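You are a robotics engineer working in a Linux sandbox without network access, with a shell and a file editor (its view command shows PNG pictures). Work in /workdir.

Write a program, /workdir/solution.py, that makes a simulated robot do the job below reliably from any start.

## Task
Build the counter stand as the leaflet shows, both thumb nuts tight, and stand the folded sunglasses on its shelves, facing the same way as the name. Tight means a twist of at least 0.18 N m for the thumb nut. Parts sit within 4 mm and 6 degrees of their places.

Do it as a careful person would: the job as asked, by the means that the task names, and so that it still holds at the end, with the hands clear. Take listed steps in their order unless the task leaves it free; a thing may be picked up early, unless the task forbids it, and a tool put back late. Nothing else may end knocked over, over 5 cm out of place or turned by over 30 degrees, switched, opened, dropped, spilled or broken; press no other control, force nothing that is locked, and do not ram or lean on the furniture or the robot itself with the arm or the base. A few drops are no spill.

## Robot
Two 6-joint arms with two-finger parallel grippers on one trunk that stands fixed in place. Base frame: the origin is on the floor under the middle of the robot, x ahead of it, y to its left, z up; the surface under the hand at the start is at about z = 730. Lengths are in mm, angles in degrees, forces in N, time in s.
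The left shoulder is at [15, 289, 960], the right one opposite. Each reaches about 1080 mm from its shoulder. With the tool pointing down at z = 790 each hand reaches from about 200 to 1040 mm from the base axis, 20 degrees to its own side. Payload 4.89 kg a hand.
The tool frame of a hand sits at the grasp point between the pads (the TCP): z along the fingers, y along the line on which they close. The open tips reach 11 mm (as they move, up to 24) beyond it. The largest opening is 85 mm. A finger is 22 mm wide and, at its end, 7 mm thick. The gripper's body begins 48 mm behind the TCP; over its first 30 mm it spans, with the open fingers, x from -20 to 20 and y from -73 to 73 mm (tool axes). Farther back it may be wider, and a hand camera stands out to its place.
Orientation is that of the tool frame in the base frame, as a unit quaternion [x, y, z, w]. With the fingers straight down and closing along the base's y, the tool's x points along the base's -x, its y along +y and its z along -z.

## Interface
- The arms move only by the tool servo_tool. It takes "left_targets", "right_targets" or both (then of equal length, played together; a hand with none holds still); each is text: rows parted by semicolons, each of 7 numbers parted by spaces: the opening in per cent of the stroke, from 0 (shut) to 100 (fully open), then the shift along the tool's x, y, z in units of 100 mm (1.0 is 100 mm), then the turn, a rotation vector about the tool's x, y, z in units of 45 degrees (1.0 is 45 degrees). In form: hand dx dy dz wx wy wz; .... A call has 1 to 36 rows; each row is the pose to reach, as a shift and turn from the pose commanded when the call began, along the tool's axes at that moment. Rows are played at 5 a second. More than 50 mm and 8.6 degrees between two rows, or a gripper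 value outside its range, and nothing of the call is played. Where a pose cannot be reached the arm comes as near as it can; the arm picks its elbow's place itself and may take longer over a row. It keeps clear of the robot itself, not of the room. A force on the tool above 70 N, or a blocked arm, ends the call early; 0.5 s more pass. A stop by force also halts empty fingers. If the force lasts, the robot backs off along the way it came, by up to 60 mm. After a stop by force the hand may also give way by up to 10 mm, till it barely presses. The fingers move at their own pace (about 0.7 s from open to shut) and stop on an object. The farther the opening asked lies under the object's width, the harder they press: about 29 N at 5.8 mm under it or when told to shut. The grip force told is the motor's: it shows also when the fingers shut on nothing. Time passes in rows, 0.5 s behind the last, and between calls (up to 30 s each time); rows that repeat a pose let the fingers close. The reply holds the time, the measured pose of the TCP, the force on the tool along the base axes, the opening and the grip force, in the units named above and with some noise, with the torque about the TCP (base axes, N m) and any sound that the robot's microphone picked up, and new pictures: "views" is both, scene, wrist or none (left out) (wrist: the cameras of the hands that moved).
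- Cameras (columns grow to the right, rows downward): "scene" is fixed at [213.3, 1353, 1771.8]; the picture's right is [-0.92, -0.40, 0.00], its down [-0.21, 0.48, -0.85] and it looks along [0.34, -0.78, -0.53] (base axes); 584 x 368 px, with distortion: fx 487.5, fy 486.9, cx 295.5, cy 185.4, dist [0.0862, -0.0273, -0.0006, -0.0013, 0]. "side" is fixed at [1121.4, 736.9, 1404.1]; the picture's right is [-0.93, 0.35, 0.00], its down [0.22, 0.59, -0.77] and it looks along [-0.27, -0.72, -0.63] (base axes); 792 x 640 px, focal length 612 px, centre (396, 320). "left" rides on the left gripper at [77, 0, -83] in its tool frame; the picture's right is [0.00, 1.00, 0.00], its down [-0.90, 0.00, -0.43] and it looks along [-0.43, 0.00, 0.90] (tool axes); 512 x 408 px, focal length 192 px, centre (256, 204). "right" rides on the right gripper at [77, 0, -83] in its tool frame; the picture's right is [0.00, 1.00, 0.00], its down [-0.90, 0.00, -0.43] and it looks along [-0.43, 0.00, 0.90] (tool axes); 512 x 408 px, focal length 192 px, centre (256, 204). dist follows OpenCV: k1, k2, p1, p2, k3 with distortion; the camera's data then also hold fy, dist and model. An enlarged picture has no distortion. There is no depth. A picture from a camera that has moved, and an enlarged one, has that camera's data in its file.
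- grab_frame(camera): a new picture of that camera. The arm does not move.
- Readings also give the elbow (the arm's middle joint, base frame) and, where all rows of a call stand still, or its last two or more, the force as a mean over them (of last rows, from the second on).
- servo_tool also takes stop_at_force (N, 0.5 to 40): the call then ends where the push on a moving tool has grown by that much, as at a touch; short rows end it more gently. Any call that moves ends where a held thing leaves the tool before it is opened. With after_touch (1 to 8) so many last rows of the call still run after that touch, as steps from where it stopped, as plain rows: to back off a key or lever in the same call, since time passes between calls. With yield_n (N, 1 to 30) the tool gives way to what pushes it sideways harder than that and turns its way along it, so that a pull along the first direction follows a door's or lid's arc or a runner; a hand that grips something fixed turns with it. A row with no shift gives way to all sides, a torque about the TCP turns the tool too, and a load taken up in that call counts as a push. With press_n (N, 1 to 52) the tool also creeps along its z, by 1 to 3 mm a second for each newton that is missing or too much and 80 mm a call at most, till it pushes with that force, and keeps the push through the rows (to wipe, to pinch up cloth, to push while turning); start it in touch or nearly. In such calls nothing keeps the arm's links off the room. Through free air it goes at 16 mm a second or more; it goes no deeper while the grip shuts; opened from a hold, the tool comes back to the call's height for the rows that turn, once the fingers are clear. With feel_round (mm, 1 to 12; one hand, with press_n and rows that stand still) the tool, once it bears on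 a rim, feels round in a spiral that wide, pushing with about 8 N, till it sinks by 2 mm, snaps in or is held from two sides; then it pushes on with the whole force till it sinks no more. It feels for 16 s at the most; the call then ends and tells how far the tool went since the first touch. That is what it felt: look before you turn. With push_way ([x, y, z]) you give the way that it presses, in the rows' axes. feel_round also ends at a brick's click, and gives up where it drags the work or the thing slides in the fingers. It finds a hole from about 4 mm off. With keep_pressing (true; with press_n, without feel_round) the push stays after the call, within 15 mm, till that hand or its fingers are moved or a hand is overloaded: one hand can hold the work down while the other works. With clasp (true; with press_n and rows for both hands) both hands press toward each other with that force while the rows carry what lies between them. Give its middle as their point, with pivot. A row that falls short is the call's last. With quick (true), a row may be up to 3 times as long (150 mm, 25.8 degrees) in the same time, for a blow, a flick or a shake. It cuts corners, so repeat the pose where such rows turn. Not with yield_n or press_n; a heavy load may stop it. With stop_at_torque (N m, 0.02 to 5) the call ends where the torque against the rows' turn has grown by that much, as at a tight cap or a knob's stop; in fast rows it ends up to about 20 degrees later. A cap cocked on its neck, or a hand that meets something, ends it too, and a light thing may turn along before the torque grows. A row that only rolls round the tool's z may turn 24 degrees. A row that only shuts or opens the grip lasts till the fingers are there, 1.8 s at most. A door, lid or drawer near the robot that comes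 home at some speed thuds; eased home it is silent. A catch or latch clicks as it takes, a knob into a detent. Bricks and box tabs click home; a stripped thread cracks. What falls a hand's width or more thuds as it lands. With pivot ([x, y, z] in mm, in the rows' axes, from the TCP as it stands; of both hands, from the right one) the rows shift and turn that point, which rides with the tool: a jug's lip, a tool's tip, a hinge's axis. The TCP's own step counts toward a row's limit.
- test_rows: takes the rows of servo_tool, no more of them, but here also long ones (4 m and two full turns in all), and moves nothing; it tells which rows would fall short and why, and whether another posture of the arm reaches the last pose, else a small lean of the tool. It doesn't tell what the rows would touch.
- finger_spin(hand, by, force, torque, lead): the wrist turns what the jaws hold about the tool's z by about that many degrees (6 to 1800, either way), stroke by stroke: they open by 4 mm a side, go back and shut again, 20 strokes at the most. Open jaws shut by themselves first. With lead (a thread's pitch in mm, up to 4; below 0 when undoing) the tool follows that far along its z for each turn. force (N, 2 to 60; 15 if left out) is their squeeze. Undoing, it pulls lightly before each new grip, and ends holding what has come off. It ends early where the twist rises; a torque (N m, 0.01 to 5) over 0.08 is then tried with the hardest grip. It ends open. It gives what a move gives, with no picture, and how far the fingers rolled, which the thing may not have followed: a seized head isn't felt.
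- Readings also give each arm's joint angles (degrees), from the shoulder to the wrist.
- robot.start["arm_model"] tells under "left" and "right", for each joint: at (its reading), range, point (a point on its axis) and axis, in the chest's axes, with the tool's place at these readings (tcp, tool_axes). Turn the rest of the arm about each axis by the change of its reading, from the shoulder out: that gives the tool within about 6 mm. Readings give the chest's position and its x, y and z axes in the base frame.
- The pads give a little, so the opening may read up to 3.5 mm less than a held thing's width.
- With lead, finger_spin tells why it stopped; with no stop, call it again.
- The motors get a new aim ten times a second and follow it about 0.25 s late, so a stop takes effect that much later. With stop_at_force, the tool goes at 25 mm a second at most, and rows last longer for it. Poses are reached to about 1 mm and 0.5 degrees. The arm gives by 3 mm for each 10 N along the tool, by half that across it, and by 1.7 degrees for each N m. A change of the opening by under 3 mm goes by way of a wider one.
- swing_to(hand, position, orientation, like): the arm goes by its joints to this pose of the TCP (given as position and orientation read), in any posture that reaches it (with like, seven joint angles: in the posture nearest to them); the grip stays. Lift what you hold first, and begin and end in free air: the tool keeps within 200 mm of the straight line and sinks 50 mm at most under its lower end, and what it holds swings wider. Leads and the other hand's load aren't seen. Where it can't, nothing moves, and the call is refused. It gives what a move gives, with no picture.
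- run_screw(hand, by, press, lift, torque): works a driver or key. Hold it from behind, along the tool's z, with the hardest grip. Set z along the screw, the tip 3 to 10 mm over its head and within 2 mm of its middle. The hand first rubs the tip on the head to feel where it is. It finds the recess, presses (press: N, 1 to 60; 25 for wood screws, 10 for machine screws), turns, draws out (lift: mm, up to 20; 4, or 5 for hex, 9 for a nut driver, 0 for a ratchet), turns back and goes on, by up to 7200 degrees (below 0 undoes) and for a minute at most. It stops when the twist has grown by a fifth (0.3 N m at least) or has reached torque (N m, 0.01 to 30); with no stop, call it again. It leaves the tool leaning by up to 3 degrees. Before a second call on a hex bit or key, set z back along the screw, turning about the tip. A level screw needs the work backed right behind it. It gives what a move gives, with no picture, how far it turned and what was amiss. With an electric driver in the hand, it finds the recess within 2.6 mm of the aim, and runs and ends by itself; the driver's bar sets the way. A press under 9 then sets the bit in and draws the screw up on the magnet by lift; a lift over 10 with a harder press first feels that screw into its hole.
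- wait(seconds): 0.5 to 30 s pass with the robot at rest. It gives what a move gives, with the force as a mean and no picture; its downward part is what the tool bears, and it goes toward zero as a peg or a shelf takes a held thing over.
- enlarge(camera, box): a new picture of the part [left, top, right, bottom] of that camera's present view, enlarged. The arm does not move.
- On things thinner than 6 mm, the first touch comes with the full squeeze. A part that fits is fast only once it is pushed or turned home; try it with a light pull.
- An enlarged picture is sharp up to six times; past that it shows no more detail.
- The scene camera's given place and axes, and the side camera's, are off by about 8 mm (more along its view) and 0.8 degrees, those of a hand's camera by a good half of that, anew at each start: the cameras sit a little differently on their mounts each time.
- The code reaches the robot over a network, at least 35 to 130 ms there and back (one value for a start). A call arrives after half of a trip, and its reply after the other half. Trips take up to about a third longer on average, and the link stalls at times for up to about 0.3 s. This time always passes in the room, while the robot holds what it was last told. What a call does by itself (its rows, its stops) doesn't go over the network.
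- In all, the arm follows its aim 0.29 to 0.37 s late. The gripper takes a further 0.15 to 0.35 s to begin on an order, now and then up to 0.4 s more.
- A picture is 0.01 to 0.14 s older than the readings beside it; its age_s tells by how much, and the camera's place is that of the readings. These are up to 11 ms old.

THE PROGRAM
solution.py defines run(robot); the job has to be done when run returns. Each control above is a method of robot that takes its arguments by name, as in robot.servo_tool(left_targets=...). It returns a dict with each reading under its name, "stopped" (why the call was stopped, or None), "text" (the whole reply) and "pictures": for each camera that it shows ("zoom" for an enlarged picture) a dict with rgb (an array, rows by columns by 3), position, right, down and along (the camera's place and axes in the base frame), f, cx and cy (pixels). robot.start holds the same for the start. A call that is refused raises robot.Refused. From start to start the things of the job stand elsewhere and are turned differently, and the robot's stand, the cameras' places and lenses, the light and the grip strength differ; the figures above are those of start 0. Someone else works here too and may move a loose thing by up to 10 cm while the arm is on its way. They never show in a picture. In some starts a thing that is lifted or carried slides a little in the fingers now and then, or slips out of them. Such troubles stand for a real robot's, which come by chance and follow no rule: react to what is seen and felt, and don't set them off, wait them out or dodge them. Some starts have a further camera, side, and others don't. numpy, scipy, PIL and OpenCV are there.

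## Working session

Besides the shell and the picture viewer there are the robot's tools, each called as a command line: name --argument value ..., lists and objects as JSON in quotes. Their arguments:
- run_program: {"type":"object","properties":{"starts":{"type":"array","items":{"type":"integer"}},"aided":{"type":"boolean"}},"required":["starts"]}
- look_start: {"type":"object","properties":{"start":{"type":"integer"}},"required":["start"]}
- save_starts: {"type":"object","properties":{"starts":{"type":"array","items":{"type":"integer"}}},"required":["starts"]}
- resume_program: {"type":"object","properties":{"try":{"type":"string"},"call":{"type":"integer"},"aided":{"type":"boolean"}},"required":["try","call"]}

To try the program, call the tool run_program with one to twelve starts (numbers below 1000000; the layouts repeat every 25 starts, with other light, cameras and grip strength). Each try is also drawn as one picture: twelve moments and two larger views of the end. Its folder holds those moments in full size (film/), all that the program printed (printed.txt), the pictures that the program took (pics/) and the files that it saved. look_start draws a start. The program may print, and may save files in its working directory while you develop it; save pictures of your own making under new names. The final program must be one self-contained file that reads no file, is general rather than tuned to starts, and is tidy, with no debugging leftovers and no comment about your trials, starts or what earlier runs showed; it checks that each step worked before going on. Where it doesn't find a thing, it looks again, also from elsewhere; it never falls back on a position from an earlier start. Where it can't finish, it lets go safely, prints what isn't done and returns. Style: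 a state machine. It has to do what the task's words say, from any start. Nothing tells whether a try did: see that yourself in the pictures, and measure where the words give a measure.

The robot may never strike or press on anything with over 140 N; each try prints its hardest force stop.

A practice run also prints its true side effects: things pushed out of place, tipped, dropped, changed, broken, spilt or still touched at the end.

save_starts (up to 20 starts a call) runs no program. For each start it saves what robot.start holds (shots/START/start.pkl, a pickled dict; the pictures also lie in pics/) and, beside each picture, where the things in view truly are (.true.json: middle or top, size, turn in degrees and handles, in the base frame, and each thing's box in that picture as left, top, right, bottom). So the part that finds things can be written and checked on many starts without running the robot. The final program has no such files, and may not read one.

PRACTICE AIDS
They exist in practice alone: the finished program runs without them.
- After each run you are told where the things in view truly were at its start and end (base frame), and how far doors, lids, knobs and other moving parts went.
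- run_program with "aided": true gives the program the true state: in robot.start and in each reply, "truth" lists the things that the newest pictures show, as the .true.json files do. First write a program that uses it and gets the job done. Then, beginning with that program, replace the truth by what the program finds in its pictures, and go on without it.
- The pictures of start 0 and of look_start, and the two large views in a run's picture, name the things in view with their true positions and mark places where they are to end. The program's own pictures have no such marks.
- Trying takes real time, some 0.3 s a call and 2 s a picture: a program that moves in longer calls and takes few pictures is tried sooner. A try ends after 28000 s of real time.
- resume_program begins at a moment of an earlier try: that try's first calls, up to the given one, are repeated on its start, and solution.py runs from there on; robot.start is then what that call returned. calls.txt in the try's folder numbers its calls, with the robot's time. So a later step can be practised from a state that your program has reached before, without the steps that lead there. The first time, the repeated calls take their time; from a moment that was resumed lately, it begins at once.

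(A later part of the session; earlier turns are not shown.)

```bash
cd /workdir && cat src/c_parts.py
```

```text
# ---------------------------------------------------------------------------- the parts
# Each part's frame has its origin at the bottom, z up and the front towards -y.

PICK_SLACK, RELEASE_SLACK = 18.0, 10.0
LYING_LEANS = [side * lean for side in (-1, 1) for lean in range(45, 136, 15)]


@dataclass(eq=False)
class Grip:
    """A way to hold a part: the tool frame in the part's frame."""
    tool: np.ndarray
    width: float
    cost: float = 0.0
    spot: tuple = (0, 0, 0)
    slack: float = PICK_SLACK
    skew: np.ndarray = field(default_factory=frame)

    def opening(self, releasing=False):
        return min(self.width + (min(self.slack, RELEASE_SLACK) if releasing else self.slack), STROKE)

    def leaned(self, angle):
        """The grip turned about the line on which it closes."""
        return replace(self, tool=frame(self.spot, self.tool[:3, 1] * angle) @ frame(np.negative(self.spot)) @ self.tool)

    def taken(self):
        """The grip as the hand comes to it, before the closing fingers turn the part square."""
        return replace(self, tool=self.skew @ self.tool)


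def grips_across(axis, width, spots, bites, cost=0.0, leans=range(-180, 180, 15)):
    """Grips that close along `axis` on the spots (place, cost), with the tips `bites` past them."""
    way = Y if axis[2] else -Z
    start = frame_of_axes((0, 0, 0), np.cross(axis, way), axis, way)
    turns = (start @ about(Y, list(leans))[:, None] @ about(Z, [0, 180])).reshape(-1, 4, 4)
    return [Grip(tool, width, cost + extra + 0.04 * (max(bites) - bite), spot)
            for spot, extra in spots for bite in bites
            for tool in frame(spot) @ turns @ along(Z, bite - finger_reach(width))]


def tools_of(grips):
    return np.array([grip.tool for grip in grips]).reshape(-1, 4, 4)


def prism(radius, span, sides=12):
    """Boxes whose union is a regular prism about z, with its corners at the radius."""
    slab = box(radius * np.cos(np.pi / sides), radius * np.sin(np.pi / sides), span)
    return list(about(Z, np.arange(sides // 2) * 360 / sides) @ slab)


def inside(points, boxes):
    if not len(boxes):
        return np.zeros(len(points), bool)
    return (np.abs(carry(inv(boxes), points)) < 1).all(-1).any(0)


def steps_along(half, spacing):
    """Evenly spread points on the line from -half to half."""
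    count = int(np.ceil(2 * length(half) / spacing))
    return np.outer((np.arange(count) + 0.5) / count * 2 - 1, half)


def box_edges(solids, hollows=(), spacing=3.0):
    """The outer edges of the solids less the hollows: rows of a point and the normals on its two sides."""
    rows = []
    for shape, axis in itertools.product([*solids, *hollows], range(3)):
        way, first, second = np.roll(shape[:3, :3].T, -axis, 0)
        signs = np.array(list(itertools.product((-1, 1), repeat=2)))
        for corner in signs @ [first, second]:
            points = shape[:3, 3] + corner + steps_along(way, spacing)
            probes = [points + 0.2 * side for side in signs @ unit(np.array([first, second]))]
            filled = np.array([inside(probe, solids) & ~inside(probe, hollows) for probe in probes])
            normals = -signs[filled.argmax(0), :, None] * unit(np.array([first, second]))
            rows.append(np.concatenate([points[:, None], normals], 1)[filled.sum(0) == 1])
    return np.concatenate(rows)


def rim_edges(middle, first, second, facing, outer=1, count=32, power=2.0):
    """The edge of an oval with the given half axes, on a face with the normal `facing`. A higher power squares it."""
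    angles = np.linspace(0, 2 * np.pi, count, endpoint=False)
    axes, rays = np.array([first, second]), np.column_stack([np.cos(angles), np.sin(angles)])
    points = rays / np.linalg.norm(rays, power, axis=1, keepdims=True)
    normals = unit(np.sign(points) * np.abs(points) ** (power - 1) / length(axes) @ unit(axes))
    return np.stack([middle + points @ axes, outer * normals, np.tile(facing, (count, 1))], 1)


def limb_edges(radius, heights):
    """The lines on a cylinder about z that can form its outline."""
    turns = about(Z, np.arange(0, 360, 15))[:, :3, :3]
    normals = about(Z, [-7.5, 7.5])[:, :3, 0]
    return np.concatenate([np.array([(radius, 0, z), *normals]) @ np.swapaxes(turns, 1, 2) for z in heights])


def box_faces(solids, spacing):
    """The surface of the solids: rows of a point and its normal, as long as the area that it stands for."""
    rows = []
    for shape, axis, sign in itertools.product(solids, range(3), (-1, 1)):
        out, first, second = np.roll(shape[:3, :3].T, -axis, 0)
        grid = (steps_along(first, spacing)[:, None] + steps_along(second, spacing)).reshape(-1, 3)
        points = shape[:3, 3] + sign * out + grid
        normal = sign * unit(out) * length(first) * length(second) / len(grid)
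        rows += [(point, normal) for point in points[~inside(points + 0.2 * unit(normal), solids)]]
    return np.array(rows)


class Shape:
    """What is known of one kind of thing: its solids, its looks and the ways to hold it."""

    def __init__(self, solids, colour, edges=None, faces=None, hull=None, grips=(), symmetry=1):
        self.solids = np.array(solids)
        self.colour = colour
        self.hull = self.solids if hull is None else np.array(hull)
        self.corners = carry(self.hull, CUBE).reshape(-1, 3)
        self.middle = (self.corners.min(0) + self.corners.max(0)) / 2
        self.radius = length(self.corners - self.middle).max()
        self.edges = box_edges(solids) if edges is None else edges
        self.faces = box_faces(solids, self.radius / 10) if faces is None else faces
        self.tall = np.ptp(self.corners[:, 2]) > 60
        self.turns = about(Z, np.arange(symmetry) * 360 / symmetry)
        self.grips = self.admitted(grips)

    def admitted(self, grips):
        """The grips at which nothing but the pads meets the part."""
        if not grips:
            return []
        opened = np.array([gripper_boxes(grip.opening()) for grip in grips])
        shut = np.array([gripper_boxes(grip.width)[2:] for grip in grips])
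        boxes = np.concatenate([opened, along(Z, -20) @ opened, shut], 1)
        tools = tools_of([grip.taken() for grip in grips])
        return list(itertools.compress(grips, clearance(tools[:, None] @ boxes, self.hull, 2) > 0.5))

    def rests(self):
        """The ways in which the part may come to lie on a level surface, upright first."""
        volumes = np.abs(np.linalg.det(self.solids))
        centre = volumes @ place_of(self.solids) / volumes.sum()
        planes = ConvexHull(carry(self.solids, CUBE).reshape(-1, 3)).equations
        heights = -planes @ (*centre, 1)
        rests = [frame()]
        for height, (*down, offset) in sorted(zip(heights, planes.tolist())):
            stable = height < 40 and (planes @ (*(centre + height * np.array(down)), 1)).max() < 1e-3
            if stable and all(((rest @ self.turns)[:, 2, :3] @ down).min() > -0.85 for rest in rests):
                turn = Rotation.align_vectors([-Z], [down])[0].as_rotvec(degrees=True)
                rests.append(frame(-offset * Z, turn))
        return rests


def post(height):
    spots = [((0, 0, height - 14), 0), ((0, 0, height - 30), 0.15)] + [((0, 0, 60), 0.5)] * (height > 100)
    tenon = [((0, 0, height + 10), 0)]
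    grips = [grip for axis in (X, Y) for grip in
             grips_across(axis, 18, spots, [10]) + grips_across(axis, 10.6, tenon, [6], 1.0)
             + grips_across(axis, 18, [((0, 0, z), 0) for z in (height - 14, 52, 20)], [-3, 1, 5], 1.0, LYING_LEANS)]
    body = [box(7, 7, (0, 3)), box(9, 9, (3, height)), box(5.5, 5.5, (height, height + 16.3)),
            box(3.8, 3.8, (height + 16.3, height + 19))]
    edges = np.concatenate([box_edges(body, spacing=2.5), limb_edges(2.85, height + np.arange(21, 30, 1.5))])
    hull = [box(9, 9, (0, height)), box(5.3, 5.3, (height, height + 18)), box(2.8, 2.8, (height + 17, height + 31))]
    return Shape(body, "maple", edges, hull=hull, grips=grips, symmetry=4)


def stud():
    """The end of a post, in the frame of the nut that is tight on it."""
    edges = np.concatenate([limb_edges(2.85, np.arange(1, 9.5, 0.4)), rim_edges(11 * Z, 2.1 * X, 2.1 * Y, Z, count=16)])
    return Shape(prism(2.6, (0, 9)) + prism(1.9, (9, 11)), None, edges)


def upright():
    spots = [((0, 0, 162), 0), ((0, 0, 140), 0.2), ((0, 0, 105), 0.6)]
    body = [box(7, 7, (0, 3)), box(9, 9, (3, 175)), box(7, 7, (175, 178))]
    grips = [grip for axis, cost in ((Y, 0), (X, 0.1)) for grip in
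             grips_across(axis, 18, spots, [10], cost) + grips_across(axis, 18, [((0, 0, z), 0) for z in (140, 90)], [-3, 1, 5], 1.0, LYING_LEANS)]
    return Shape(body, "black", box_edges(body, [box((2.5, 9), 2.6, (28, 175))]), hull=[box(9, 9, (0, 178))], grips=grips)


def shelf():
    lips = [box(79, span, (6, 12)) for span in ((-54, -50.5), (-21.5, -18))]
    solids = [box(12, 12, (0, 20)), box(13.3, (-18, 12), (0, 6)), box(79, (-54, -18), (0, 6)), *lips]
    grips = (grips_across(X, 24, [((0, 0, 14), 0)], [2, 6])
             + grips_across(Y, 66, [((0, -21, 8), 0)], [-1, 2, 5], 0.3)
             + grips_across(Y, 36, [((x, -36, 8), 0) for x in (-60, -36, 36, 60)], [-1, 2, 5], 3.0))
    return Shape(solids, "black", box_edges(solids, [box(6.2, 6.2, (0, 20))], 2.5), grips=grips)


def nut():
    grips = (grips_across(Y, 27.3, [((0, 0, 10), 0)], [5], 3.0, range(90, 271, 15))
             + grips_across(Y, 16.6, [((0, 0, 2), 0)], [2.2], 3.0, [180]) + grips_across(Y, 27.3, [((0, 0, 15), 0)], [6], 2.0, [0]))
    for lean in range(-60, 61, 10):
        bite = (11 - 11 * np.sin(np.radians(abs(lean)))) / np.cos(np.radians(lean))
        grips += grips_across(Y, 27.3, [((0, 0, 15), 0)], [bite], abs(lean) / 40, [lean])
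    rims = [(16, 13.7, Z, 1), (4.5, 13.7, -Z, 1), (0, 8.3, -Z, 1), (16, 3.2, Z, -1), (0, 3.2, -Z, -1)]
    edges = [rim_edges(z * Z, radius * X, radius * Y, facing, outer) for z, radius, facing, outer in rims]
    return Shape(prism(13.5, (4.5, 16)) + prism(8, (0, 4.5)), "brass", np.concatenate(edges + [limb_edges(13.7, range(6, 16))]),
                 hull=[box(13.6, 13.6, (5, 16)), box(9, 9, (0, 5))], grips=grips, symmetry=14)


def mirror():
    spots = [((0, 0, 116), 0)] + [((x, 0, 116), 0.3) for x in (-22, 22)] + [
        ((x, 0, z), 0.8) for x in (-44, 44) for z in (116, 70)]
    rim = [((x, 0, 124), 0.6) for x in (-32, 32)]
    grips = grips_across(Y, 4, spots, [10]) + grips_across(Y, 4, rim, [7], leans=range(-70, 71, 5))
    return Shape([box(58.5, 2, (0, 130))], "glass", grips=grips, symmetry=2)


def board():
    spots = [((x, 0, 19), abs(x) / 50) for x in (-62, -30, 0, 30, 62)]
    fallen = grips_across(Z, 32, [((x, 0, 16), 0) for x in (-64, -30, 30, 64)], [0, 8], 2.0)
    return Shape([box(80, 14, (0, 32))], "maple", grips=grips_across(Y, 28, spots, [2, 10]) + fallen)


def sunglasses(colour, height, squareness):
    temple = np.array([bar((0, 32.5), (92, 32), 1.5, 3.5), bar((92, 32), (125, 3), 1.5, 3)])
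    frame_parts = along(Z, height / 2 - 21.5) @ np.array([
        *frame((70, 11, 0), 87.7 * Z) @ temple, *frame((-70, 6, 0), -87.5 * Z) @ temple, box(7, 3, (24.5, 33.5)),
        box((65, 71.5), 3, (26.5, 37)), box((-71.5, -65), 3, (26.5, 37)), box((67, 70), (3, 9.5), (29, 36))])
    rims = [rim_edges((x, y, height / 2), (30.5 - inset) * X, (height / 2 - inset) * Z, np.sign(y) * Y, outer, 32, squareness)
            for x in (-36, 36) for y in (-2.5, 2.5) for inset, outer in ((0, 1), (5, -1))]
    edges = np.concatenate(rims + [box_edges(frame_parts, spacing=5)])
    faces = np.concatenate([np.stack([edges[:, 0] - 1.5 * edges[:, 3 - side], edges[:, side]], 1) for side in (1, 2)])
    lenses = [frame((x, 0, height / 2)) @ box(wide, 1, high) for x in (-36, 36) for wide, high in ((24, 7), (15, 14))]
    grips = [grip for x, depth in ((-54, 12), (-24, 19), (0, 18.3), (36, 17), (54, 16))
             for grip in grips_across(Y, depth, [((x, depth / 2 - 3, 32), abs(x) / 100)], [10])]
    grips += [replace(grip, slack=8, cost=grip.cost + 0.8) for grip in grips]
    grips += grips_across(Z, height, [((x, 0, height / 2), 0) for x in (-36, 36)], [1.5, 8], 2.0)
    return Shape([*frame_parts, *lenses], colour, edges, faces, grips=grips,
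                 hull=[box(71.5, (-3, 16), (27, 43)), box(66, (-3, 16), (0, 27))])


def socket_block(size, places, colour):
    """A slab with square holes; the colour "pit" is that of the holes."""
    slab = [box(size[0] / 2, size[1] / 2, (0, size[2]))]
    holes = [frame((x, y, size[2])) @ box(9.2, 9.2, (-1, 0)) for x, y in places]
    edges = np.concatenate([box_edges(slab, spacing=6), box_edges(slab, holes, 1.6)[len(box_edges(slab, spacing=1.6)):]])
    return Shape(slab, colour, edges, box_faces(holes, 5) if colour == "pit" else None)


def pads():
    """The light plates of the open fingers, in the tool frame, with the edges that face the camera."""
    tip = finger_reach(STROKE)
    plates = list(about(Z, [0, 180]) @ box(11, STROKE / 2 + np.array([1.7, 6.8]), (tip - 36.9, tip - 2.8)))
    edges = box_edges(plates, spacing=1.0)
    return Shape(plates, None, edges[edges[:, 0, 0] > 10.9])


def easel():
    sheet = [about(X, -30) @ box(210, (0, 3), (0, 308))]
    stand = [bar((156, 262), (280, 0), 210, 2), box(209, (64, 230), (0, 100))]
    return Shape(sheet + stand, "paper", box_edges(sheet, spacing=12), box_faces(sheet, 22))


FOOT_HOLES = np.array([(-88, -6), (88, -6), (-62, 48), (62, 48)], float)
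FOOT_HEIGHT = 36.0
FOOT = socket_block((340, 140, FOOT_HEIGHT), FOOT_HOLES, "pit")
BLOCK = socket_block((160, 204, 26), [(-45, -71.5), (45, -71.5), (-45, 3.5), (45, 3.5)], "slate")
BLOCK_PLACES = [("short post", frame((-45, -71.5, 6))), ("long post", frame((45, -71.5, 6))), ("mirror", frame((0, 81, 6))),
                ("upright", frame((-45, 3.5, 6))), ("upright", frame((45, 3.5, 6), 180 * Z))]
SHORT_POST, LONG_POST, STUD, UPRIGHT, SHELF, NUT = post(70), post(125), stud(), upright(), shelf(), nut()
MIRROR, BOARD, EASEL, PADS = mirror(), board(), easel(), pads()
SHAPES = {"easel": EASEL, "foot": FOOT, "block": BLOCK, "short post": SHORT_POST, "long post": LONG_POST,
          "upright": UPRIGHT, "mirror": MIRROR, "orange glasses": sunglasses("orange", 44, 3.6), "nut": NUT, "board": BOARD,
          "shelf": SHELF, "white glasses": sunglasses("white", 42, 2.25)}


@dataclass
class Mark:
    """Columns of points on a face, whose brightness differs from that `aside` of them by more than `contrast`."""
    points: np.ndarray
    aside: np.ndarray
    inward: np.ndarray
    contrast: float


def flips(height, turns):
    """The ways to turn a part that leave its outline as it is."""
    return (frame(height / 2 * Z) @ about(X, [0, 180])[:, None] @ about(Z, turns) @ frame(-height / 2 * Z)).reshape(-1, 4, 4)


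def lies_flat(poses):
    """Whether a mirror in each of the poses faces upward."""
    return np.abs(poses[..., 2, 1]) > 0.6


def upper_face(pose):
    """The level frame in the middle of a lying mirror's upper face, with x toward its top edge."""
    x = unit(pose[:3, 2] * (1, 1, 0))
    return frame_of_axes(carry(pose, MIRROR.middle[None])[0] + 2 * Z, x, np.cross(Z, x), Z)


MIRROR_LYING = frame_of_axes((-65, 0, -2), Y, Z, X)
PRESSES = [Grip(about(Y, 180) @ frame(-finger_reach(45) * Z, roll * Z), 45, slack=0) for roll in (0, 180)]
FLIPS = {"board": flips(32, [0, 180]), "mirror": flips(130, [0]), "upright": flips(178, [0, 90, 180, 270])}
MARKS = {"board": [Mark(np.array([[(x, -14, z) for x in range(-52, 49)] for z in range(10, 23)]), 4 * X, Y, 0.018)]
         + [Mark(np.array([[(side * x, y, 0) for x in range(60, 65)] for y in range(-5, 6)]), 14 * side * X, Z, 0.1)
            for side in (-1, 1)],
         "upright": [Mark(np.array([[(9, 0, z + row) for z in span] for row in range(4)]), 5.7 * side * Y, -X, 0.12)
                     for span in (range(40, 136, 4), range(154, 170, 2)) for side in (-1, 1)]}


@dataclass(eq=False)
class Thing:
    """A thing on the table, or on its `carrier`, from which it comes free when lifted by `rise`.

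    It is `unsure` while its marks have yet to tell which way round it is.
    """
    name: str
    pose: np.ndarray
    carrier: "Thing" = None
    rise: float = 15.0
    unsure: bool = False

    @property
    def shape(self):
        return SHAPES[self.name]

    @property
    def corners(self):
        return carry(self.pose, self.shape.corners)

    @property
    def hull(self):
        return self.pose @ self.shape.hull

    def move_to(self, place):
        self.pose, self.carrier, self.rise = place.pose, place.carrier, place.rise


@dataclass(eq=False)
class Step:
    """One part going to its seat (in the foot's frame), which it enters `entry` higher up.

    `supports` are the numbers of the steps whose parts it goes on, if not on the foot.
    """
    name: str
    seat: np.ndarray
    entry: float
    supports: tuple = ()


STEPS = [Step("short post", frame((-88, -6, 8)), 28), Step("long post", frame((88, -6, 8)), 28),
         Step("shelf", frame((-88, -6, 78)), 31, (0,)), Step("shelf", frame((88, -6, 133)), 31, (1,)),
         Step("nut", frame((-88, -6, 98)), 11, (2,)), Step("nut", frame((88, -6, 153)), 11, (3,)),
         Step("upright", frame((-62, 48, 8)), 28), Step("upright", frame((62, 48, 8), 180 * Z), 28),
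         Step("mirror", frame((0, 48, 36)), 150, (6, 7)), Step("board", frame((0, 48, 174)), 12, (6, 7)),
         Step("orange glasses", frame((-88, -48.5, 84)), 6, (2,)),
         Step("white glasses", frame((88, -48.5, 139)), 6, (3,))]
```

```bash
cd /workdir && sed -n 1,300p src/d_vision.py
```

```text
# ---------------------------------------------------------------------------- vision

FRAME_SIZE = np.array([512, 408])
FOCAL = 191.8
EDGE_WAYS = 8
FOUND = 0.2
MOUNT_DOUBT = np.array([4, 4, 8, 0.5, 0.5, 0.5])
CONTRASTS = {"brass": ("black", "slate"), "orange": ("black", "slate"), "maple": ("black", "slate"),
             "black": ("maple",), "white": ("black", "maple"), "glass": ("slate",)}


def ramp(values, zero, one):
    return np.clip((values - zero) / (one - zero), 0, 1)


def all_of(*shares):
    return np.minimum.reduce(shares)


def shifted(shifts):
    """Frames from rows of three shifts and three turns."""
    return frame(shifts[..., :3], shifts[..., 3:])


def sample(image, pixels):
    """The image's values between its pixels."""
    rows = pixels.reshape(-1, pixels.shape[-2], 2).astype(np.float32)
    values = cv2.remap(image, rows, None, cv2.INTER_LINEAR, borderMode=cv2.BORDER_REPLICATE)
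    return values.reshape(pixels.shape[:-1] + image.shape[2:])


def tangents_of(edges):
    return unit(np.cross(edges[:, 1], edges[:, 2]))


def showing(edges, eyes):
    """How plainly edges show from the eyes (in their own frame): 1 on the outline, less on a crease."""
    first, second = (eyes @ edges[:, side].T > (edges[:, 0] * edges[:, side]).sum(-1) for side in (1, 2))
    return (first ^ second) + np.float32(0.5) * (first & second & ((edges[:, 1] * edges[:, 2]).sum(-1) < 0.7))


class Picture:
    """A picture from a hand camera, with the boxes of the robot that may hide things in it."""

    def __init__(self, data, arm, screens):
        self.rgb, self.arm, self.tool, self.screens = data["rgb"], arm, arm.tool, screens
        self.focal, self.centre = data["f"], np.array([data["cx"], data["cy"]]) - 0.5
        self.size = np.array(self.rgb.shape[1::-1])

    @property
    def smooth(self):
        return cv2.GaussianBlur(self.rgb.astype(np.float32), (0, 0), 0.8) + 6

    @property
    def tone(self):
        return np.log(self.smooth)

    @property
    def camera(self):
        return self.camera_with(self.arm.errors)

    def camera_with(self, errors):
        return self.tool @ CAMERA_MOUNT @ shifted(errors)

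    def pixels(self, local):
        """Where points in the camera's frame show."""
        return self.focal * local[..., :2] / np.maximum(local[..., 2:], 1) + self.centre

    def project(self, points):
        return self.pixels(carry(inv(self.camera), points))

    def within(self, pixels, margin=3):
        return ((pixels > margin) & (pixels < self.size - 1 - margin)).all(-1)

    def rays(self, pixels):
        local = np.concatenate([(pixels - self.centre) / self.focal, np.ones_like(pixels[..., :1])], -1)
        return local @ self.camera[:3, :3].T

    def depths(self, boxes):
        """The depth of the nearest box at each pixel."""
        grid = np.stack(np.meshgrid(*(np.arange(1.5, size, 4) for size in self.size)), -1)
        depths = np.full(grid.shape[:2], 1e4, np.float32)
        for shape, corners in zip(boxes, carry(inv(self.camera) @ boxes, CUBE)):
            if corners[:, 2].max() > 0:
                pixels = self.pixels(corners) / 4
                (left, top), (right, bottom) = np.clip([pixels.min(0) - 1, pixels.max(0) + 2], 0, 1e4).astype(int)
                part = np.s_[top:bottom, left:right]
                depths[part] = np.minimum(depths[part], first_hit(self.camera[None, :3, 3], self.rays(grid[part]), shape[None]))
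        return cv2.resize(cv2.erode(depths, np.ones((2, 2))), self.size, interpolation=cv2.INTER_NEAREST)

    def tint(self, colour):
        """For each pixel, from 0 to 1, how well it fits a material. Colours count relative to the table's."""
        red, light, blue = np.moveaxis(self.tone - self.arm.table_tone, -1, 0)
        red, blue = red - light, blue - light
        match colour:
            case "table":
                return all_of(ramp(abs(blue), 0.07, 0.045), ramp(abs(red), 0.05, 0.03), ramp(light, -0.7, -0.5))
            case "maple":
                return all_of(ramp(red - blue, 0.08, 0.14), ramp(red, 0.025, 0.05), ramp(blue, -0.33, -0.25), ramp(red, 0.22, 0.15))
            case "slate":
                return all_of(ramp(blue - red, 0.16, 0.23), ramp(light, -1.5, -1.2))
            case "black":
                glossy = all_of(ramp(blue, 0.02, 0.045), ramp(light, -0.1, -0.3), ramp(blue - red, 0.23, 0.17))
                return np.maximum(all_of(ramp(light, -0.8, -1.2), ramp(blue, -0.1, 0)), glossy)
            case "brass":
                glaring = all_of(ramp(light, 0.2, 0.3), ramp(blue, -0.04, -0.09), ramp(red, 0.04, 0.02))
                return np.maximum(all_of(ramp(blue, -0.17, -0.33), ramp(red + 0.15 * blue, 0.22, 0.14)), glaring)
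            case "orange":
                return ramp(red + 0.15 * blue, 0.14, 0.3)
            case "paper":
                paper = all_of(ramp(blue, 0.025, 0.045), ramp(light, -0.7, -0.5), ramp(blue - red, 0.15, 0.11))
                return cv2.morphologyEx(cv2.medianBlur(paper, 5), cv2.MORPH_CLOSE, self.disc(90))
            case "white":
                plain = cv2.morphologyEx(cv2.GaussianBlur(blue, (0, 0), 1.5), cv2.MORPH_OPEN, self.disc(40))
                return all_of(ramp(blue - np.clip(plain, -0.02, 0.03), 0.015, 0.04), ramp(light, -0.95, -0.7))
            case "glass":
                return 1 - np.maximum(self.tint("table"), 0.5 * all_of(self.tint("slate"), ramp(light, -1, -0.8)))
            case "pit":
                depth = cv2.morphologyEx(light, cv2.MORPH_BLACKHAT, self.disc(40))
                return all_of(ramp(depth, 0.1, 0.3), ramp(blue, 0.06, 0.02), ramp(red, 0.08, 0.05))

    def disc(self, size):
        """A patch that covers about `size` of the table."""
        return np.ones([int(size * self.focal / (self.camera[2, 3] - TABLE_HEIGHT)) | 1] * 2, np.uint8)

    def relief(self):
        """The picture scaled so that its grain has slopes of about 1, and less where it is bright."""
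        smooth = self.smooth
        grain = max(np.percentile(np.abs(np.gradient(smooth, axis=1)), 35), 0.12)
        return np.log(smooth + 100) * np.float32(100 / grain)

    def edge_distances(self):
        """For each of the ways an edge can run, each pixel's distance from the nearest such edge, in quarter pixels."""
        dx, dy = (cv2.Sobel(self.relief, cv2.CV_32F, *order) for order in ((1, 0), (0, 1)))
        edges = cv2.Canny(dx.astype(np.int16), dy.astype(np.int16), 36, 72, L2gradient=True) > 0
        ways = np.arctan2(2 * (dx * dy).sum(-1), (dx ** 2 - dy ** 2).sum(-1)) / 2 + np.pi / 2
        near = [edges & (np.cos(2 * (ways - k * np.pi / EDGE_WAYS)) > 0.75) for k in range(EDGE_WAYS)]
        distances = (cv2.distanceTransform((~mask).astype(np.uint8), cv2.DIST_L2, 3) for mask in near)
        return np.array([np.minimum(4 * np.minimum(plane, 64) + 0.5, 255).astype(np.uint8) for plane in distances])

    def edge_matches(self, edges, pose, reach, boxes):
        """Seeks the plain edges of a thing within `reach`: their points, normals, image places and weights."""
        eye = place_of(self.camera)
        points = carry(pose, edges[:, 0])
        pixels = self.project(points)
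        ways = self.project(points + tangents_of(edges) @ pose[:3, :3].T) - pixels
        scales = self.focal / np.maximum((points - eye) @ self.camera[:3, 2], 1)
        weights = showing(edges, place_of(inv(pose) @ self.camera)) * self.within(pixels, 5) * length(ways) / scales
        live = weights > 0.15
        live[live] = ~hidden(eye, points[live], boxes)
        if not live.any():
            return None
        pixels, ways, scales = pixels[live], unit(ways[live]), scales[live]
        normals, span = ways[:, ::-1] * (1, -1), np.maximum(reach * scales, 2.0)
        shares = np.linspace(-1, 1, 25)
        line = pixels[:, None] + np.multiply.outer(span, shares)[..., None] * normals[:, None]
        low, high = (sum(sample(self.relief, line + (aside * ways + side * normals)[:, None]) for aside in (-1.5, 0, 1.5))
                     for side in (-0.5, 0.5))
        slopes = length(high - low) / 3
        before, middle, after = slopes[:, :-2], slopes[:, 1:-1], slopes[:, 2:]
        merits = ((middle > before) & (middle >= after) & (middle > 4.5)) * np.sqrt(middle) * np.exp(-shares[1:-1] ** 2)
        best = np.arange(len(line)), merits.argmax(1)
        fine = (before - after)[best] / np.minimum(2 * (before + after - 2 * middle)[best], -1e-9)
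        offsets = span * (shares[1:-1][best[1]] + np.clip(fine, -0.5, 0.5) * (shares[1] - shares[0]))
        found = (merits[best] > 0) * ramp(middle[best], 3, 25)
        return Matches(self, edges[live, 0], normals / np.hypot(0.25 * scales, 0.45)[:, None],
                       pixels + offsets[:, None] * normals, weights[live], found)


@dataclass
class Matches:
    """Points on a thing's edges and where a picture shows them. The normals scale pixels to likely errors.

    They are `on_hand` if the points are given in the frame of the tool that carries the camera.
    """
    picture: Picture
    points: np.ndarray
    normals: np.ndarray
    pixels: np.ndarray
    weights: np.ndarray
    found: np.ndarray
    on_hand: bool = False

    def misses(self, poses, errors):
        local = carry(inv(self.picture.camera_with(errors)) @ (self.picture.tool if self.on_hand else poses), self.points)
        return ((self.picture.pixels(local) - self.pixels) * self.normals).sum(-1)


class View:
    """A picture made ready to judge poses of one shape by its colour and its edges."""

    def __init__(self, picture, shape, depths, bare):
        """`depths` are those of the other things; `bare` marks where the background is plain."""
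        self.picture, self.shape, self.depths = picture, shape, depths
        gain = 2 * picture.tint(shape.colour) - 1 if shape.colour else 0 * depths
        self.gain = np.where(bare, gain, np.minimum(gain, 0.2))
        self.edge_gain = np.where(bare, 1, 0.6).astype(np.float32)
        self.spill = np.maximum(gain, 0) * bare
        self.likely = self.gain > 0.4
        self.keep(shape.edges, shape.faces, np.zeros((0, 3)))

    def keep(self, edges, faces, halo):
        """Takes samples of the shape's edges and faces, and of the points round it, to judge by."""
        rng = np.random.default_rng(0)
        self.edges, self.faces, self.halo = (rng.permutation(rows)[:240].astype(np.float32) for rows in (edges, faces, halo))
        self.mean_area = length(self.shape.faces[:, 1]).sum() / 4 * len(self.faces) / len(faces)

    def focus(self, pose):
        """Leaves out what the shape itself hides at about this pose, and adds points just beyond its outline."""
        eye, solids = place_of(inv(pose) @ self.picture.camera), self.shape.solids
        edges, faces = (rows[~hidden(eye, rows[:, 0] + 1.5 * unit(rows[:, 1:].sum(1)), solids)]
                        for rows in (self.shape.edges, self.shape.faces))
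        halo = edges[:, 0] + (2 + 2 * length(eye) / self.picture.focal) * unit(edges[:, 1:].sum(1))
        if len(edges) and len(faces):
            self.keep(edges, faces, halo[np.isinf(first_hit(eye[None], halo - eye, grown(solids, 1)))])

    def proposals(self, rest, heights, tilt, count, rng):
        """Shifts that put some point of the shape on a patch of its colour.

        The shape lies as in `rest`, with its middle at one of the heights, and is propped up by about `tilt`.
        """
        pixels = np.argwhere(self.likely)[:, ::-1].astype(float)
        if not len(pixels):
            return np.zeros((0, 6))
        turns = about(Z, rng.uniform(-180, 180, count)) @ frame(turn=rng.normal(size=(count, 3)) * (tilt, tilt, 0))
        corners = carry(rest, self.shape.corners)
        heights = rng.choice(heights, count) + corners[:, 2].min() - carry(turns, corners)[..., 2].min(1)
        points = carry(turns @ rest, rng.choice(self.faces[:, 0], count)[:, None])[:, 0]
        eye, rays = place_of(self.picture.camera), self.picture.rays(rng.choice(pixels, count))
        places = eye + rays * ((heights + points[:, 2] - eye[2]) / rays[:, 2])[:, None] - points
        return np.column_stack([places, turn_of(turns)])

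    def locate(self, relative, points):
        """For each pose and point: the ray's slopes, the depth, the pixel's index and whether it is in sight."""
        picture = self.picture
        x, y, depth = np.moveaxis(relative[:, :3, :3] @ points.T + relative[:, :3, 3:], 1, 0)
        depth = np.maximum(depth, 1)
        slopes, seen, index = (x / depth, y / depth), depth > 20, 0
        for slope, centre, size, stride in zip(slopes, picture.centre, picture.size, (1, picture.size[0])):
            pixel = (slope * float(picture.focal) + float(centre + 0.5)).astype(np.int32)
            seen &= (pixel > 1) & (pixel < size - 2)
            index = index + pixel * np.int32(stride)
        index *= seen
        return slopes, depth, index, seen & (depth < self.depths.take(index) + 3)

    def agreement(self, poses, tolerance):
        """For each pose: how much speaks for it, and how much of the shape is in sight (about 1 if all)."""
        relative = (inv(self.picture.camera) @ poses).astype(np.float32)
        middles = carry(relative, self.shape.middle[None])[:, 0]
        margin = -0.7 * self.shape.radius * self.picture.focal / np.maximum(middles[:, 2:], 20)
        live = self.picture.within(self.picture.pixels(middles), margin)
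        scores, relative = np.zeros((2, len(poses))), relative[live]
        eyes, tinted = place_of(inv(relative)), (self.shape is not MIRROR) | lies_flat(poses[live])

        (right, down), depth, index, seen = self.locate(relative, self.edges[:, 0])
        dx, dy, dz = np.moveaxis(relative[:, :3, :3] @ tangents_of(self.edges).T, 1, 0)
        dx, dy = dx - dz * right, dy - dz * down
        bins = (np.arctan2(dy, dx) * (EDGE_WAYS / np.pi) + 2 * EDGE_WAYS + 0.5).astype(np.int32) % EDGE_WAYS
        distances = self.picture.edge_distances.take(bins * self.depths.size + index) / np.float32(4)
        hits = np.maximum(1 - distances / (float(tolerance * self.picture.focal) / depth + 1.5), -0.3)
        weights = showing(self.edges, eyes) * np.hypot(dx, dy)
        weights *= seen / (weights.sum(1, keepdims=True) + 1e-9)
        scores[:, live] = (weights * hits * self.edge_gain.take(index)).sum(1), weights.sum(1)

        *_, index, seen = self.locate(relative, self.faces[:, 0])
        areas = seen * np.maximum(eyes @ self.faces[:, 1].T - (self.faces[:, 0] * self.faces[:, 1]).sum(-1), 0)
        scale = 1 / (self.mean_area * length(middles[live]))
        scores[:, live] += tinted * scale * (areas * self.gain.take(index)).sum(1), scale * areas.sum(1)

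        *_, index, seen = self.locate(relative, self.halo)
        scores[0, live] -= tinted * (seen * self.spill.take(index)).sum(1) / (len(self.halo) + 1)
        return scores / 2


@dataclass
class Guess:
    """A shape's supposed pose, and how far it may be off along and about the axes of a pivot."""
    shape: Shape
    pose: np.ndarray
    pivot: np.ndarray
    doubt: np.ndarray

    def poses(self, shifts):
        return self.pivot @ shifted(shifts) @ inv(self.pivot) @ self.pose

    def search(self, views, shifts=None, scatter=None):
        """The shift that the views speak for most, by random search from the given or from likely shifts."""
        rng = np.random.default_rng(1)
        doubt = np.asarray(self.doubt, float)
        if shifts is None:
            shifts, scatter = rng.normal(size=(600, 6)) * doubt * np.linspace(0, 1.5, 600)[:, None], doubt * 0.4
        shifts = shifts[:, None]
        for chains, share in ((60, 1), (30, 0.8), (16, 0.6), (10, 0.45), (6, 0.3), (4, 0.2), (2, 0.12), (1, 0.1), (1, 0)):
            flat = shifts.reshape(-1, 6)
            tolerance = 1 + share * min(np.max(scatter), 4)
            poses = self.poses(flat)
            gains, sights = np.hstack([sum(view.agreement(batch, tolerance) for view in views)
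                                       for batch in np.array_split(poses, len(poses) // 1000 + 1)])
```

```bash
cd /workdir && sed -n 300,600p src/d_vision.py
```

```text
                                       for batch in np.array_split(poses, len(poses) // 1000 + 1)])
            scores = (gains / (sights + 0.4) - 0.004 * ((flat / np.maximum(doubt, 1e-6)) ** 2).sum(1)).reshape(shifts.shape[:2])
            best = shifts[np.arange(len(shifts)), scores.argmax(1)][np.argsort(-scores.max(1))]
            cells = np.round(best / (6 * share * scatter + 1e-3))
            best = best[np.sort(np.unique(cells, axis=0, return_index=True)[1])[:chains]]
            count = 10 + 100 // chains
            shifts = best[:, None] + rng.normal(size=(len(best), count, 6)) * scatter * share * (np.arange(count) > 0)[:, None]
        return best[0]

    def matches(self, picture, pose, reach, boxes):
        screens = np.concatenate([picture.screens, boxes, pose @ self.shape.solids])
        return picture.edge_matches(self.shape.edges, pose, reach, screens)

    def adjust(self, matches, shift, reach, arms=()):
        """Fits the shift to the matches, and with it the errors of `arms`. Also gives the misses."""
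        doubt = np.concatenate([self.doubt] + [MOUNT_DOUBT] * len(arms))
        values = np.concatenate([shift] + [arm.errors for arm in arms])
        count = sum(len(match.points) for match in matches)
        matches = matches + [match for arm in arms for match in arm.landmarks]
        probes = np.vstack([0 * doubt, 0.01 * np.eye(len(doubt))])
        weights = np.concatenate([match.weights * match.found for match in matches])
        for _ in range(4):
            shifts, *errors = np.split(values + probes, 1 + len(arms), 1)
            poses, errors = self.poses(shifts), dict(zip(arms, errors))
            misses = np.hstack([match.misses(poses, errors.get(match.picture.arm, match.picture.arm.errors))
                                for match in matches])
            slopes = (misses[1:] - misses[0]) * 100 * doubt[:, None]
            trust = 0.15 * weights / (1 + (misses[0] / reach) ** 2) ** 1.5
            values -= doubt * np.linalg.solve((slopes * trust) @ slopes.T + np.eye(len(doubt)),
                                              slopes @ (trust * misses[0]) + values / np.maximum(doubt, 1e-9))
        for arm, errors in zip(arms, values[6:].reshape(-1, 6)):
            arm.errors = errors
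        return values[:6], misses[0, :count]

    def polish(self, pictures, boxes, shift, reaches=(2.5, 1.5, 1, 1), arms=()):
        """Draws the shape's edges onto those in the pictures."""
        quality = 0.0
        for reach in reaches:
            matches = list(filter(None, (self.matches(picture, self.poses(shift), reach, boxes) for picture in pictures)))
            if matches:
                shift, misses = self.adjust(matches, shift, reach, arms)
                hits = (np.concatenate([match.found for match in matches]) > 0) & (np.abs(misses) < 2)
                quality = np.average(hits, weights=np.concatenate([match.weights for match in matches]))
        return Fit(self.poses(shift), quality)


@dataclass
class Fit:
    """A measured pose, the share of its edges that were found, how well it agrees and how much of it shows."""
    pose: np.ndarray
    quality: float = 0.0
    agreement: float = 0.0
    sight: float = 0.0

    @property
    def worth(self):
        return self.agreement * min(2 * self.sight, 1)

    @property
    def plausible(self):
        return self.worth > 0.12


class Scene:
    """The table and the things on it, and the ways to find them in pictures."""

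    def __init__(self):
        self.table = TABLE_HEIGHT
        self.table_outline, self.table_front = None, 450.0
        self.things = []

    def named(self, name):
        return [thing for thing in self.things if thing.name == name]

    @property
    def foot(self):
        return self.named("foot")[0]

    def solids(self, *without):
        return np.concatenate([np.zeros((0, 4, 4))] + [t.pose @ t.shape.solids for t in self.things if t not in without])

    def find_table(self, pictures):
        """Learns the table's colour in each camera, and its outline where the leaflet's easel leaves it in sight."""
        grid = np.stack(np.meshgrid(np.arange(400.0, 1500, 5), np.arange(-1100.0, 1100, 5), self.table), -1)[:, :, 0]
        middle = grid[(np.abs(grid - (850, -50, self.table)) < (200, 450, 1)).all(-1)]
        for arm in {picture.arm for picture in pictures}:
            own = [(picture, picture.project(middle)) for picture in pictures if picture.arm is arm]
            tones = np.concatenate([sample(picture.tone, pixels[None])[0, picture.within(pixels)] for picture, pixels in own])
            arm.table_tone = np.median(tones - tones[:, 1:2], 0) + np.median(tones[:, 1])
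        self.discover("easel", pictures)
        top = np.zeros(grid.shape[:2], np.uint8)
        for picture in pictures:
            pixels, clear = picture.project(grid), picture.depths(grown(self.solids(), 15)) > 5000
            top |= (sample(picture.tint("table") * clear, pixels) > 0.5) & picture.within(pixels)
        _, labels, sizes, _ = cv2.connectedComponentsWithStats(cv2.morphologyEx(top, cv2.MORPH_OPEN, np.ones((7, 7))))
        top = (labels > 0) & (sizes[labels, -1] > sizes[1:, -1].max() / 10)
        self.table_outline, self.table_front = cv2.convexHull(grid[top, :2].astype(np.float32)), grid[top, 0].min()

    def inland(self, point):
        """How far a point lies within the table's outline."""
        return cv2.pointPolygonTest(self.table_outline, (float(point[0]), float(point[1])), True)

    def table_mask(self, picture):
        """Where a picture shows the table top, or things in front of it."""
        corners = np.insert(self.table_outline[:, 0], 2, self.table, 1)
        local = carry(inv(picture.camera), np.concatenate(np.linspace(corners, np.roll(corners, 1, 0), 20)))
        mask = np.zeros(picture.size[::-1], np.uint8)
        if (local[:, 2] > 15).sum() > 2:
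            cv2.fillConvexPoly(mask, cv2.convexHull(picture.pixels(local[local[:, 2] > 15]).astype(np.int32)), 1)
        return cv2.erode(mask, np.ones((9, 9))) > 0

    def views(self, shape, pictures, *without):
        """The pictures made ready for a shape, allowing for all things but those named."""
        unlike = CONTRASTS.get(shape.colour, ()) + ("pit",)
        plain = [thing for thing in self.things if thing.shape.colour in unlike]
        rest = [thing for thing in self.things if thing not in plain]
        aloft = shape in (EASEL, PADS) or any(picture.arm.load in without for picture in pictures)
        views = []
        for picture in pictures:
            robot = picture.depths(picture.screens)
            clutter, backdrop = (picture.depths(self.solids(*without, *others)) for others in (plain, rest))
            bare = (clutter > 5000) & ((robot > 5000) | ("black" in unlike))
            if not aloft:
                bare &= self.table_mask(picture) | (backdrop < 5000)
            views.append(View(picture, shape, np.minimum.reduce([robot, clutter, backdrop]), bare))
        return views

    def find(self, shape, pictures, *without, fallen=False):
        """The best place for a shape: upright on the table or, if it has fallen, lying or leaning anywhere."""
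        views = self.views(shape, pictures, *without)
        if not fallen:
            return self.scan(views, without, frame(), [self.table])
        levels = [self.table] + [base.corners[:, 2].max() for base in self.named("foot") + self.named("block")]
        lying, leaning = (max((self.scan(views, without, rest, levels, tilt) for rest in shape.rests), key=Fit.worth.fget)
                          for tilt in (0, 20))
        return leaning if leaning.worth > lying.worth + 0.06 else lying

    def scan(self, views, without, rest, levels, tilt=0):
        """The best fit of the views' shape where it lies as in `rest` on one of the levels, propped up by about `tilt`."""
        shape, rng = views[0].shape, np.random.default_rng(2)
        middle = carry(rest, shape.middle[None])[0]
        rest, areas = frame(-middle) @ rest, np.sqrt([view.likely.sum() for view in views])
        counts = 3000 * len(levels) * areas / (areas.sum() + 1e-9)
        shifts = np.concatenate([view.proposals(rest, levels + middle[2], tilt, int(count) + 1, rng)
                                 for view, count in zip(views, counts)])
        free = np.array([1, 1, tilt > 0, tilt > 0, tilt > 0, 1])
        scatter = (3 + shape.radius / 25) * np.repeat([1, 80 / shape.radius], 3)
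        anywhere, fits = Guess(shape, rest, frame(), np.full(6, 1e4)), [Fit(frame())]
        while len(shifts) and len(fits) < 3 and fits[-1].worth < 0.4:
            best = anywhere.search(views, shifts, scatter * free)
            guess = self.resting(shape, anywhere.poses(best), 5)
            fit = self.confirm(replace(guess, doubt=np.repeat(guess.doubt[[0, 5]], 3) * free), views, without)
            fits.append(fit if self.could_rest(shape, fit.pose, without) else Fit(fit.pose))
            shifts = shifts[length(shifts[:, :3] - best[:3]) > 2 * shape.radius]
        return max(fits, key=Fit.worth.fget)

    def could_rest(self, shape, pose, without):
        """Whether a shape at this pose is borne by something and sinks into nothing."""
        room = clearance(pose @ shape.solids, self.solids(*without), 5)
        borne = room < 4 or carry(pose, shape.corners)[:, 2].min() < self.table + 5
        return borne and room > -4 and (shape is not MIRROR or lies_flat(pose))

    def resting(self, shape, pose, doubt):
        """The guess that a shape lies on the table near a pose."""
        pivot = frame(carry(pose, shape.middle[None])[0])
        return Guess(shape, pose, pivot, np.array([doubt, doubt, 0, 0, 0, min(60 * doubt / shape.radius, 20)]))

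    def confirm(self, guess, views, without):
        views = [copy.copy(view) for view in views if view.agreement(guess.pose[None], 1)[1, 0] > 0]
        if not views:
            return Fit(guess.pose)
        for view in views:
            view.focus(guess.pose)
        pictures, boxes = [view.picture for view in views], self.solids(*without)
        fit = max((guess.polish(pictures, boxes, shift) for shift in (guess.search(views), np.zeros(6))),
                  key=lambda fit: fit.quality)
        score, fit.sight = sum(view.agreement(fit.pose[None], 1)[:, 0] for view in views)
        fit.agreement = score / max(fit.sight, 0.05)
        return fit

    def measure(self, guess, pictures, *without):
        """The pose near a guess that the pictures show."""
        return self.confirm(guess, self.views(guess.shape, pictures, *without), without)

    def expected(self, thing, doubt):
        """The guess that a thing is still about where it was."""
        if not thing.carrier:
            return self.resting(thing.shape, thing.pose, doubt)
        sideways = 0.3 if thing.shape is MIRROR else doubt
        return Guess(thing.shape, thing.pose, thing.pose @ along(Z, 14), np.array([sideways, doubt, doubt, 1.5, 1.5, 2]))

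    def riders(self, thing):
        return [other for other in self.things if other.carrier is thing]

    def relocate(self, thing, pictures, fallen=False):
        """Brings the poses of a thing and of its riders up to date. Tells how plainly the pictures show it, if at all."""
        riders = self.riders(thing)
        fit = self.measure(self.expected(thing, 3), pictures, thing)
        if fallen or fit.worth < 0.4 and fit.sight > 0.3 and not thing.carrier:
            elsewhere = self.find(thing.shape, pictures, thing, *riders, fallen=fallen)
            if elsewhere.worth > max(fit.worth + (0.12 if thing.carrier or not fallen else 0), FOUND):
                fit, thing.carrier, thing.rise, thing.unsure = elsewhere, None, Thing.rise, thing.name in MARKS
                if thing.shape is BLOCK:
                    fit.pose = min(fit.pose @ about(Z, [0, 180]), key=lambda pose: apart(pose, thing.pose)[1])
                if thing.shape is MIRROR:
                    fit.pose = min(fit.pose @ FLIPS["mirror"], key=lambda pose: pose[0, 2])
        if fit.plausible:
            for rider in riders:
                rider.pose = fit.pose @ inv(thing.pose) @ rider.pose
            thing.pose = fit.pose
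        return fit.plausible * fit.worth

    def lacking(self, name):
        wanted = max(1, sum(step.name == name for step in STEPS))
        return wanted - len(self.named(name))

    def discover(self, name, pictures, fallen=False):
        """Adds the things of a name that are still lacking, as far as the pictures show them."""
        for _ in range(self.lacking(name)):
            fit = self.find(SHAPES[name], pictures, fallen=fallen)
            if fit.worth > FOUND:
                self.things.append(Thing(name, fit.pose, unsure=name in MARKS))
                if name == "block":
                    self.unpack(self.things[-1], pictures)

    def spot_foot(self, picture):
        """The foot's pose, if a picture shows its four holes."""
        _, _, sizes, middles = cv2.connectedComponentsWithStats((picture.tint("pit") > 0.5).astype(np.uint8))
        eye, rays = place_of(picture.camera), picture.rays(middles)
        depths = (self.table + FOOT_HEIGHT - eye[2]) / rays[:, 2]
        areas = sizes[:, 4] * (depths / picture.focal) ** 2 / -rays[:, 2]
        holes = (eye + rays * depths[:, None])[(areas > 120) & (areas < 600) & (sizes[:, 4] > 0.3 * sizes[:, 2:4].max(1) ** 2)]
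        for left, right in itertools.permutations(holes - FOOT_HEIGHT * Z, 2):
            x = unit(right - left)
            pose = frame_of_axes((left + right) / 2, x, np.cross(Z, x), Z) @ along(Y, -FOOT_HOLES[0, 1])
            if length(carry(pose, np.insert(FOOT_HOLES, 2, FOOT_HEIGHT, 1))[:, None] - holes).min(1).max() < 8:
                return pose
        return None

    def unpack(self, block, pictures):
        """Adds the parts that stand in the block, which also tell which way round it is."""
        options = []
        for pose in block.pose @ about(Z, [0, 180]):
            parts = [Thing(name, pose @ place, block, 26) for name, place in BLOCK_PLACES]
            fits = [self.measure(self.expected(part, 1.5), pictures) for part in parts]
            options.append((sum(fit.worth for fit in fits), pose, parts, fits))
        _, block.pose, parts, fits = max(options, key=lambda option: option[0])
        self.things += [part for part, fit in zip(parts, fits) if fit.agreement > 0]

    def find_pads(self, picture):
        """Finds a hand's own pads in its picture, as landmarks for the fit of its camera's error."""
        picture.screens = picture.screens[:0]
        guess = Guess(PADS, picture.tool, picture.tool, np.repeat([6, 0.6], 3))
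        fit = self.measure(guess, [picture])
        if fit.quality > 0.7:
            match = guess.matches(picture, fit.pose, 1, picture.screens)
            picture.arm.landmarks = [replace(match, weights=8 * match.weights, on_hand=True)]

    def calibrate(self, pictures):
        """Fits the errors of the arms, and the foot's pose, to pictures of the foot."""
        spotted = {picture: pose for picture in pictures if (pose := self.spot_foot(picture)) is not None}
        if not spotted:
            return False
        poses = np.array(list(spotted.values()))
        pose = poses[length(place_of(poses)[:, None] - place_of(poses)).sum(1).argmin()]
        others = self.named("foot")
        boxes, arms = self.solids(*others), list(dict.fromkeys(picture.arm for picture in pictures))
        guess = Guess(FOOT, pose, pose, np.array([10, 10, 3, 0.05, 0.05, 3]))
        singles = {picture: self.measure(self.resting(FOOT, own, 3), [picture], *others) for picture, own in spotted.items()}
        matches = [guess.matches(picture, fit.pose, 3, boxes) for picture, fit in singles.items()]
        shift = guess.adjust(list(filter(None, matches)), np.zeros(6), 12, arms)[0]
        fit = guess.polish(pictures, boxes, shift, (6, 4, 3, 2, 1.5, 1, 1), arms)
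        self.things = [thing for thing in self.things if thing not in others] + [Thing("foot", fit.pose)]
        return fit.quality > 0.5

    def markings(self, thing, pose, pictures):
        """How far the pictures show the marks of a thing where this pose has them (below zero: they are missing)."""
        signs = []
        for picture, mark in itertools.product(pictures, MARKS[thing.name]):
            points, eye = carry(pose, np.array([mark.points, mark.points + mark.aside])), place_of(picture.camera)
            if unit(points.mean((0, 1, 2)) - eye) @ pose[:3, :3] @ mark.inward > 0.35:
                pixels, screens = picture.project(points), np.concatenate([picture.screens, self.solids(thing)])
                seen = (picture.within(pixels) & ~hidden(eye, points, screens)).all((0, 1))
                if seen.mean() > 0.4:
                    on, beside = sample(picture.tone, pixels)[..., 1].mean(1)
                    signs.append(np.median(np.abs(on - beside)[seen]) / mark.contrast)
        return np.clip(np.array(signs) - 1, -1, 1).sum()
```

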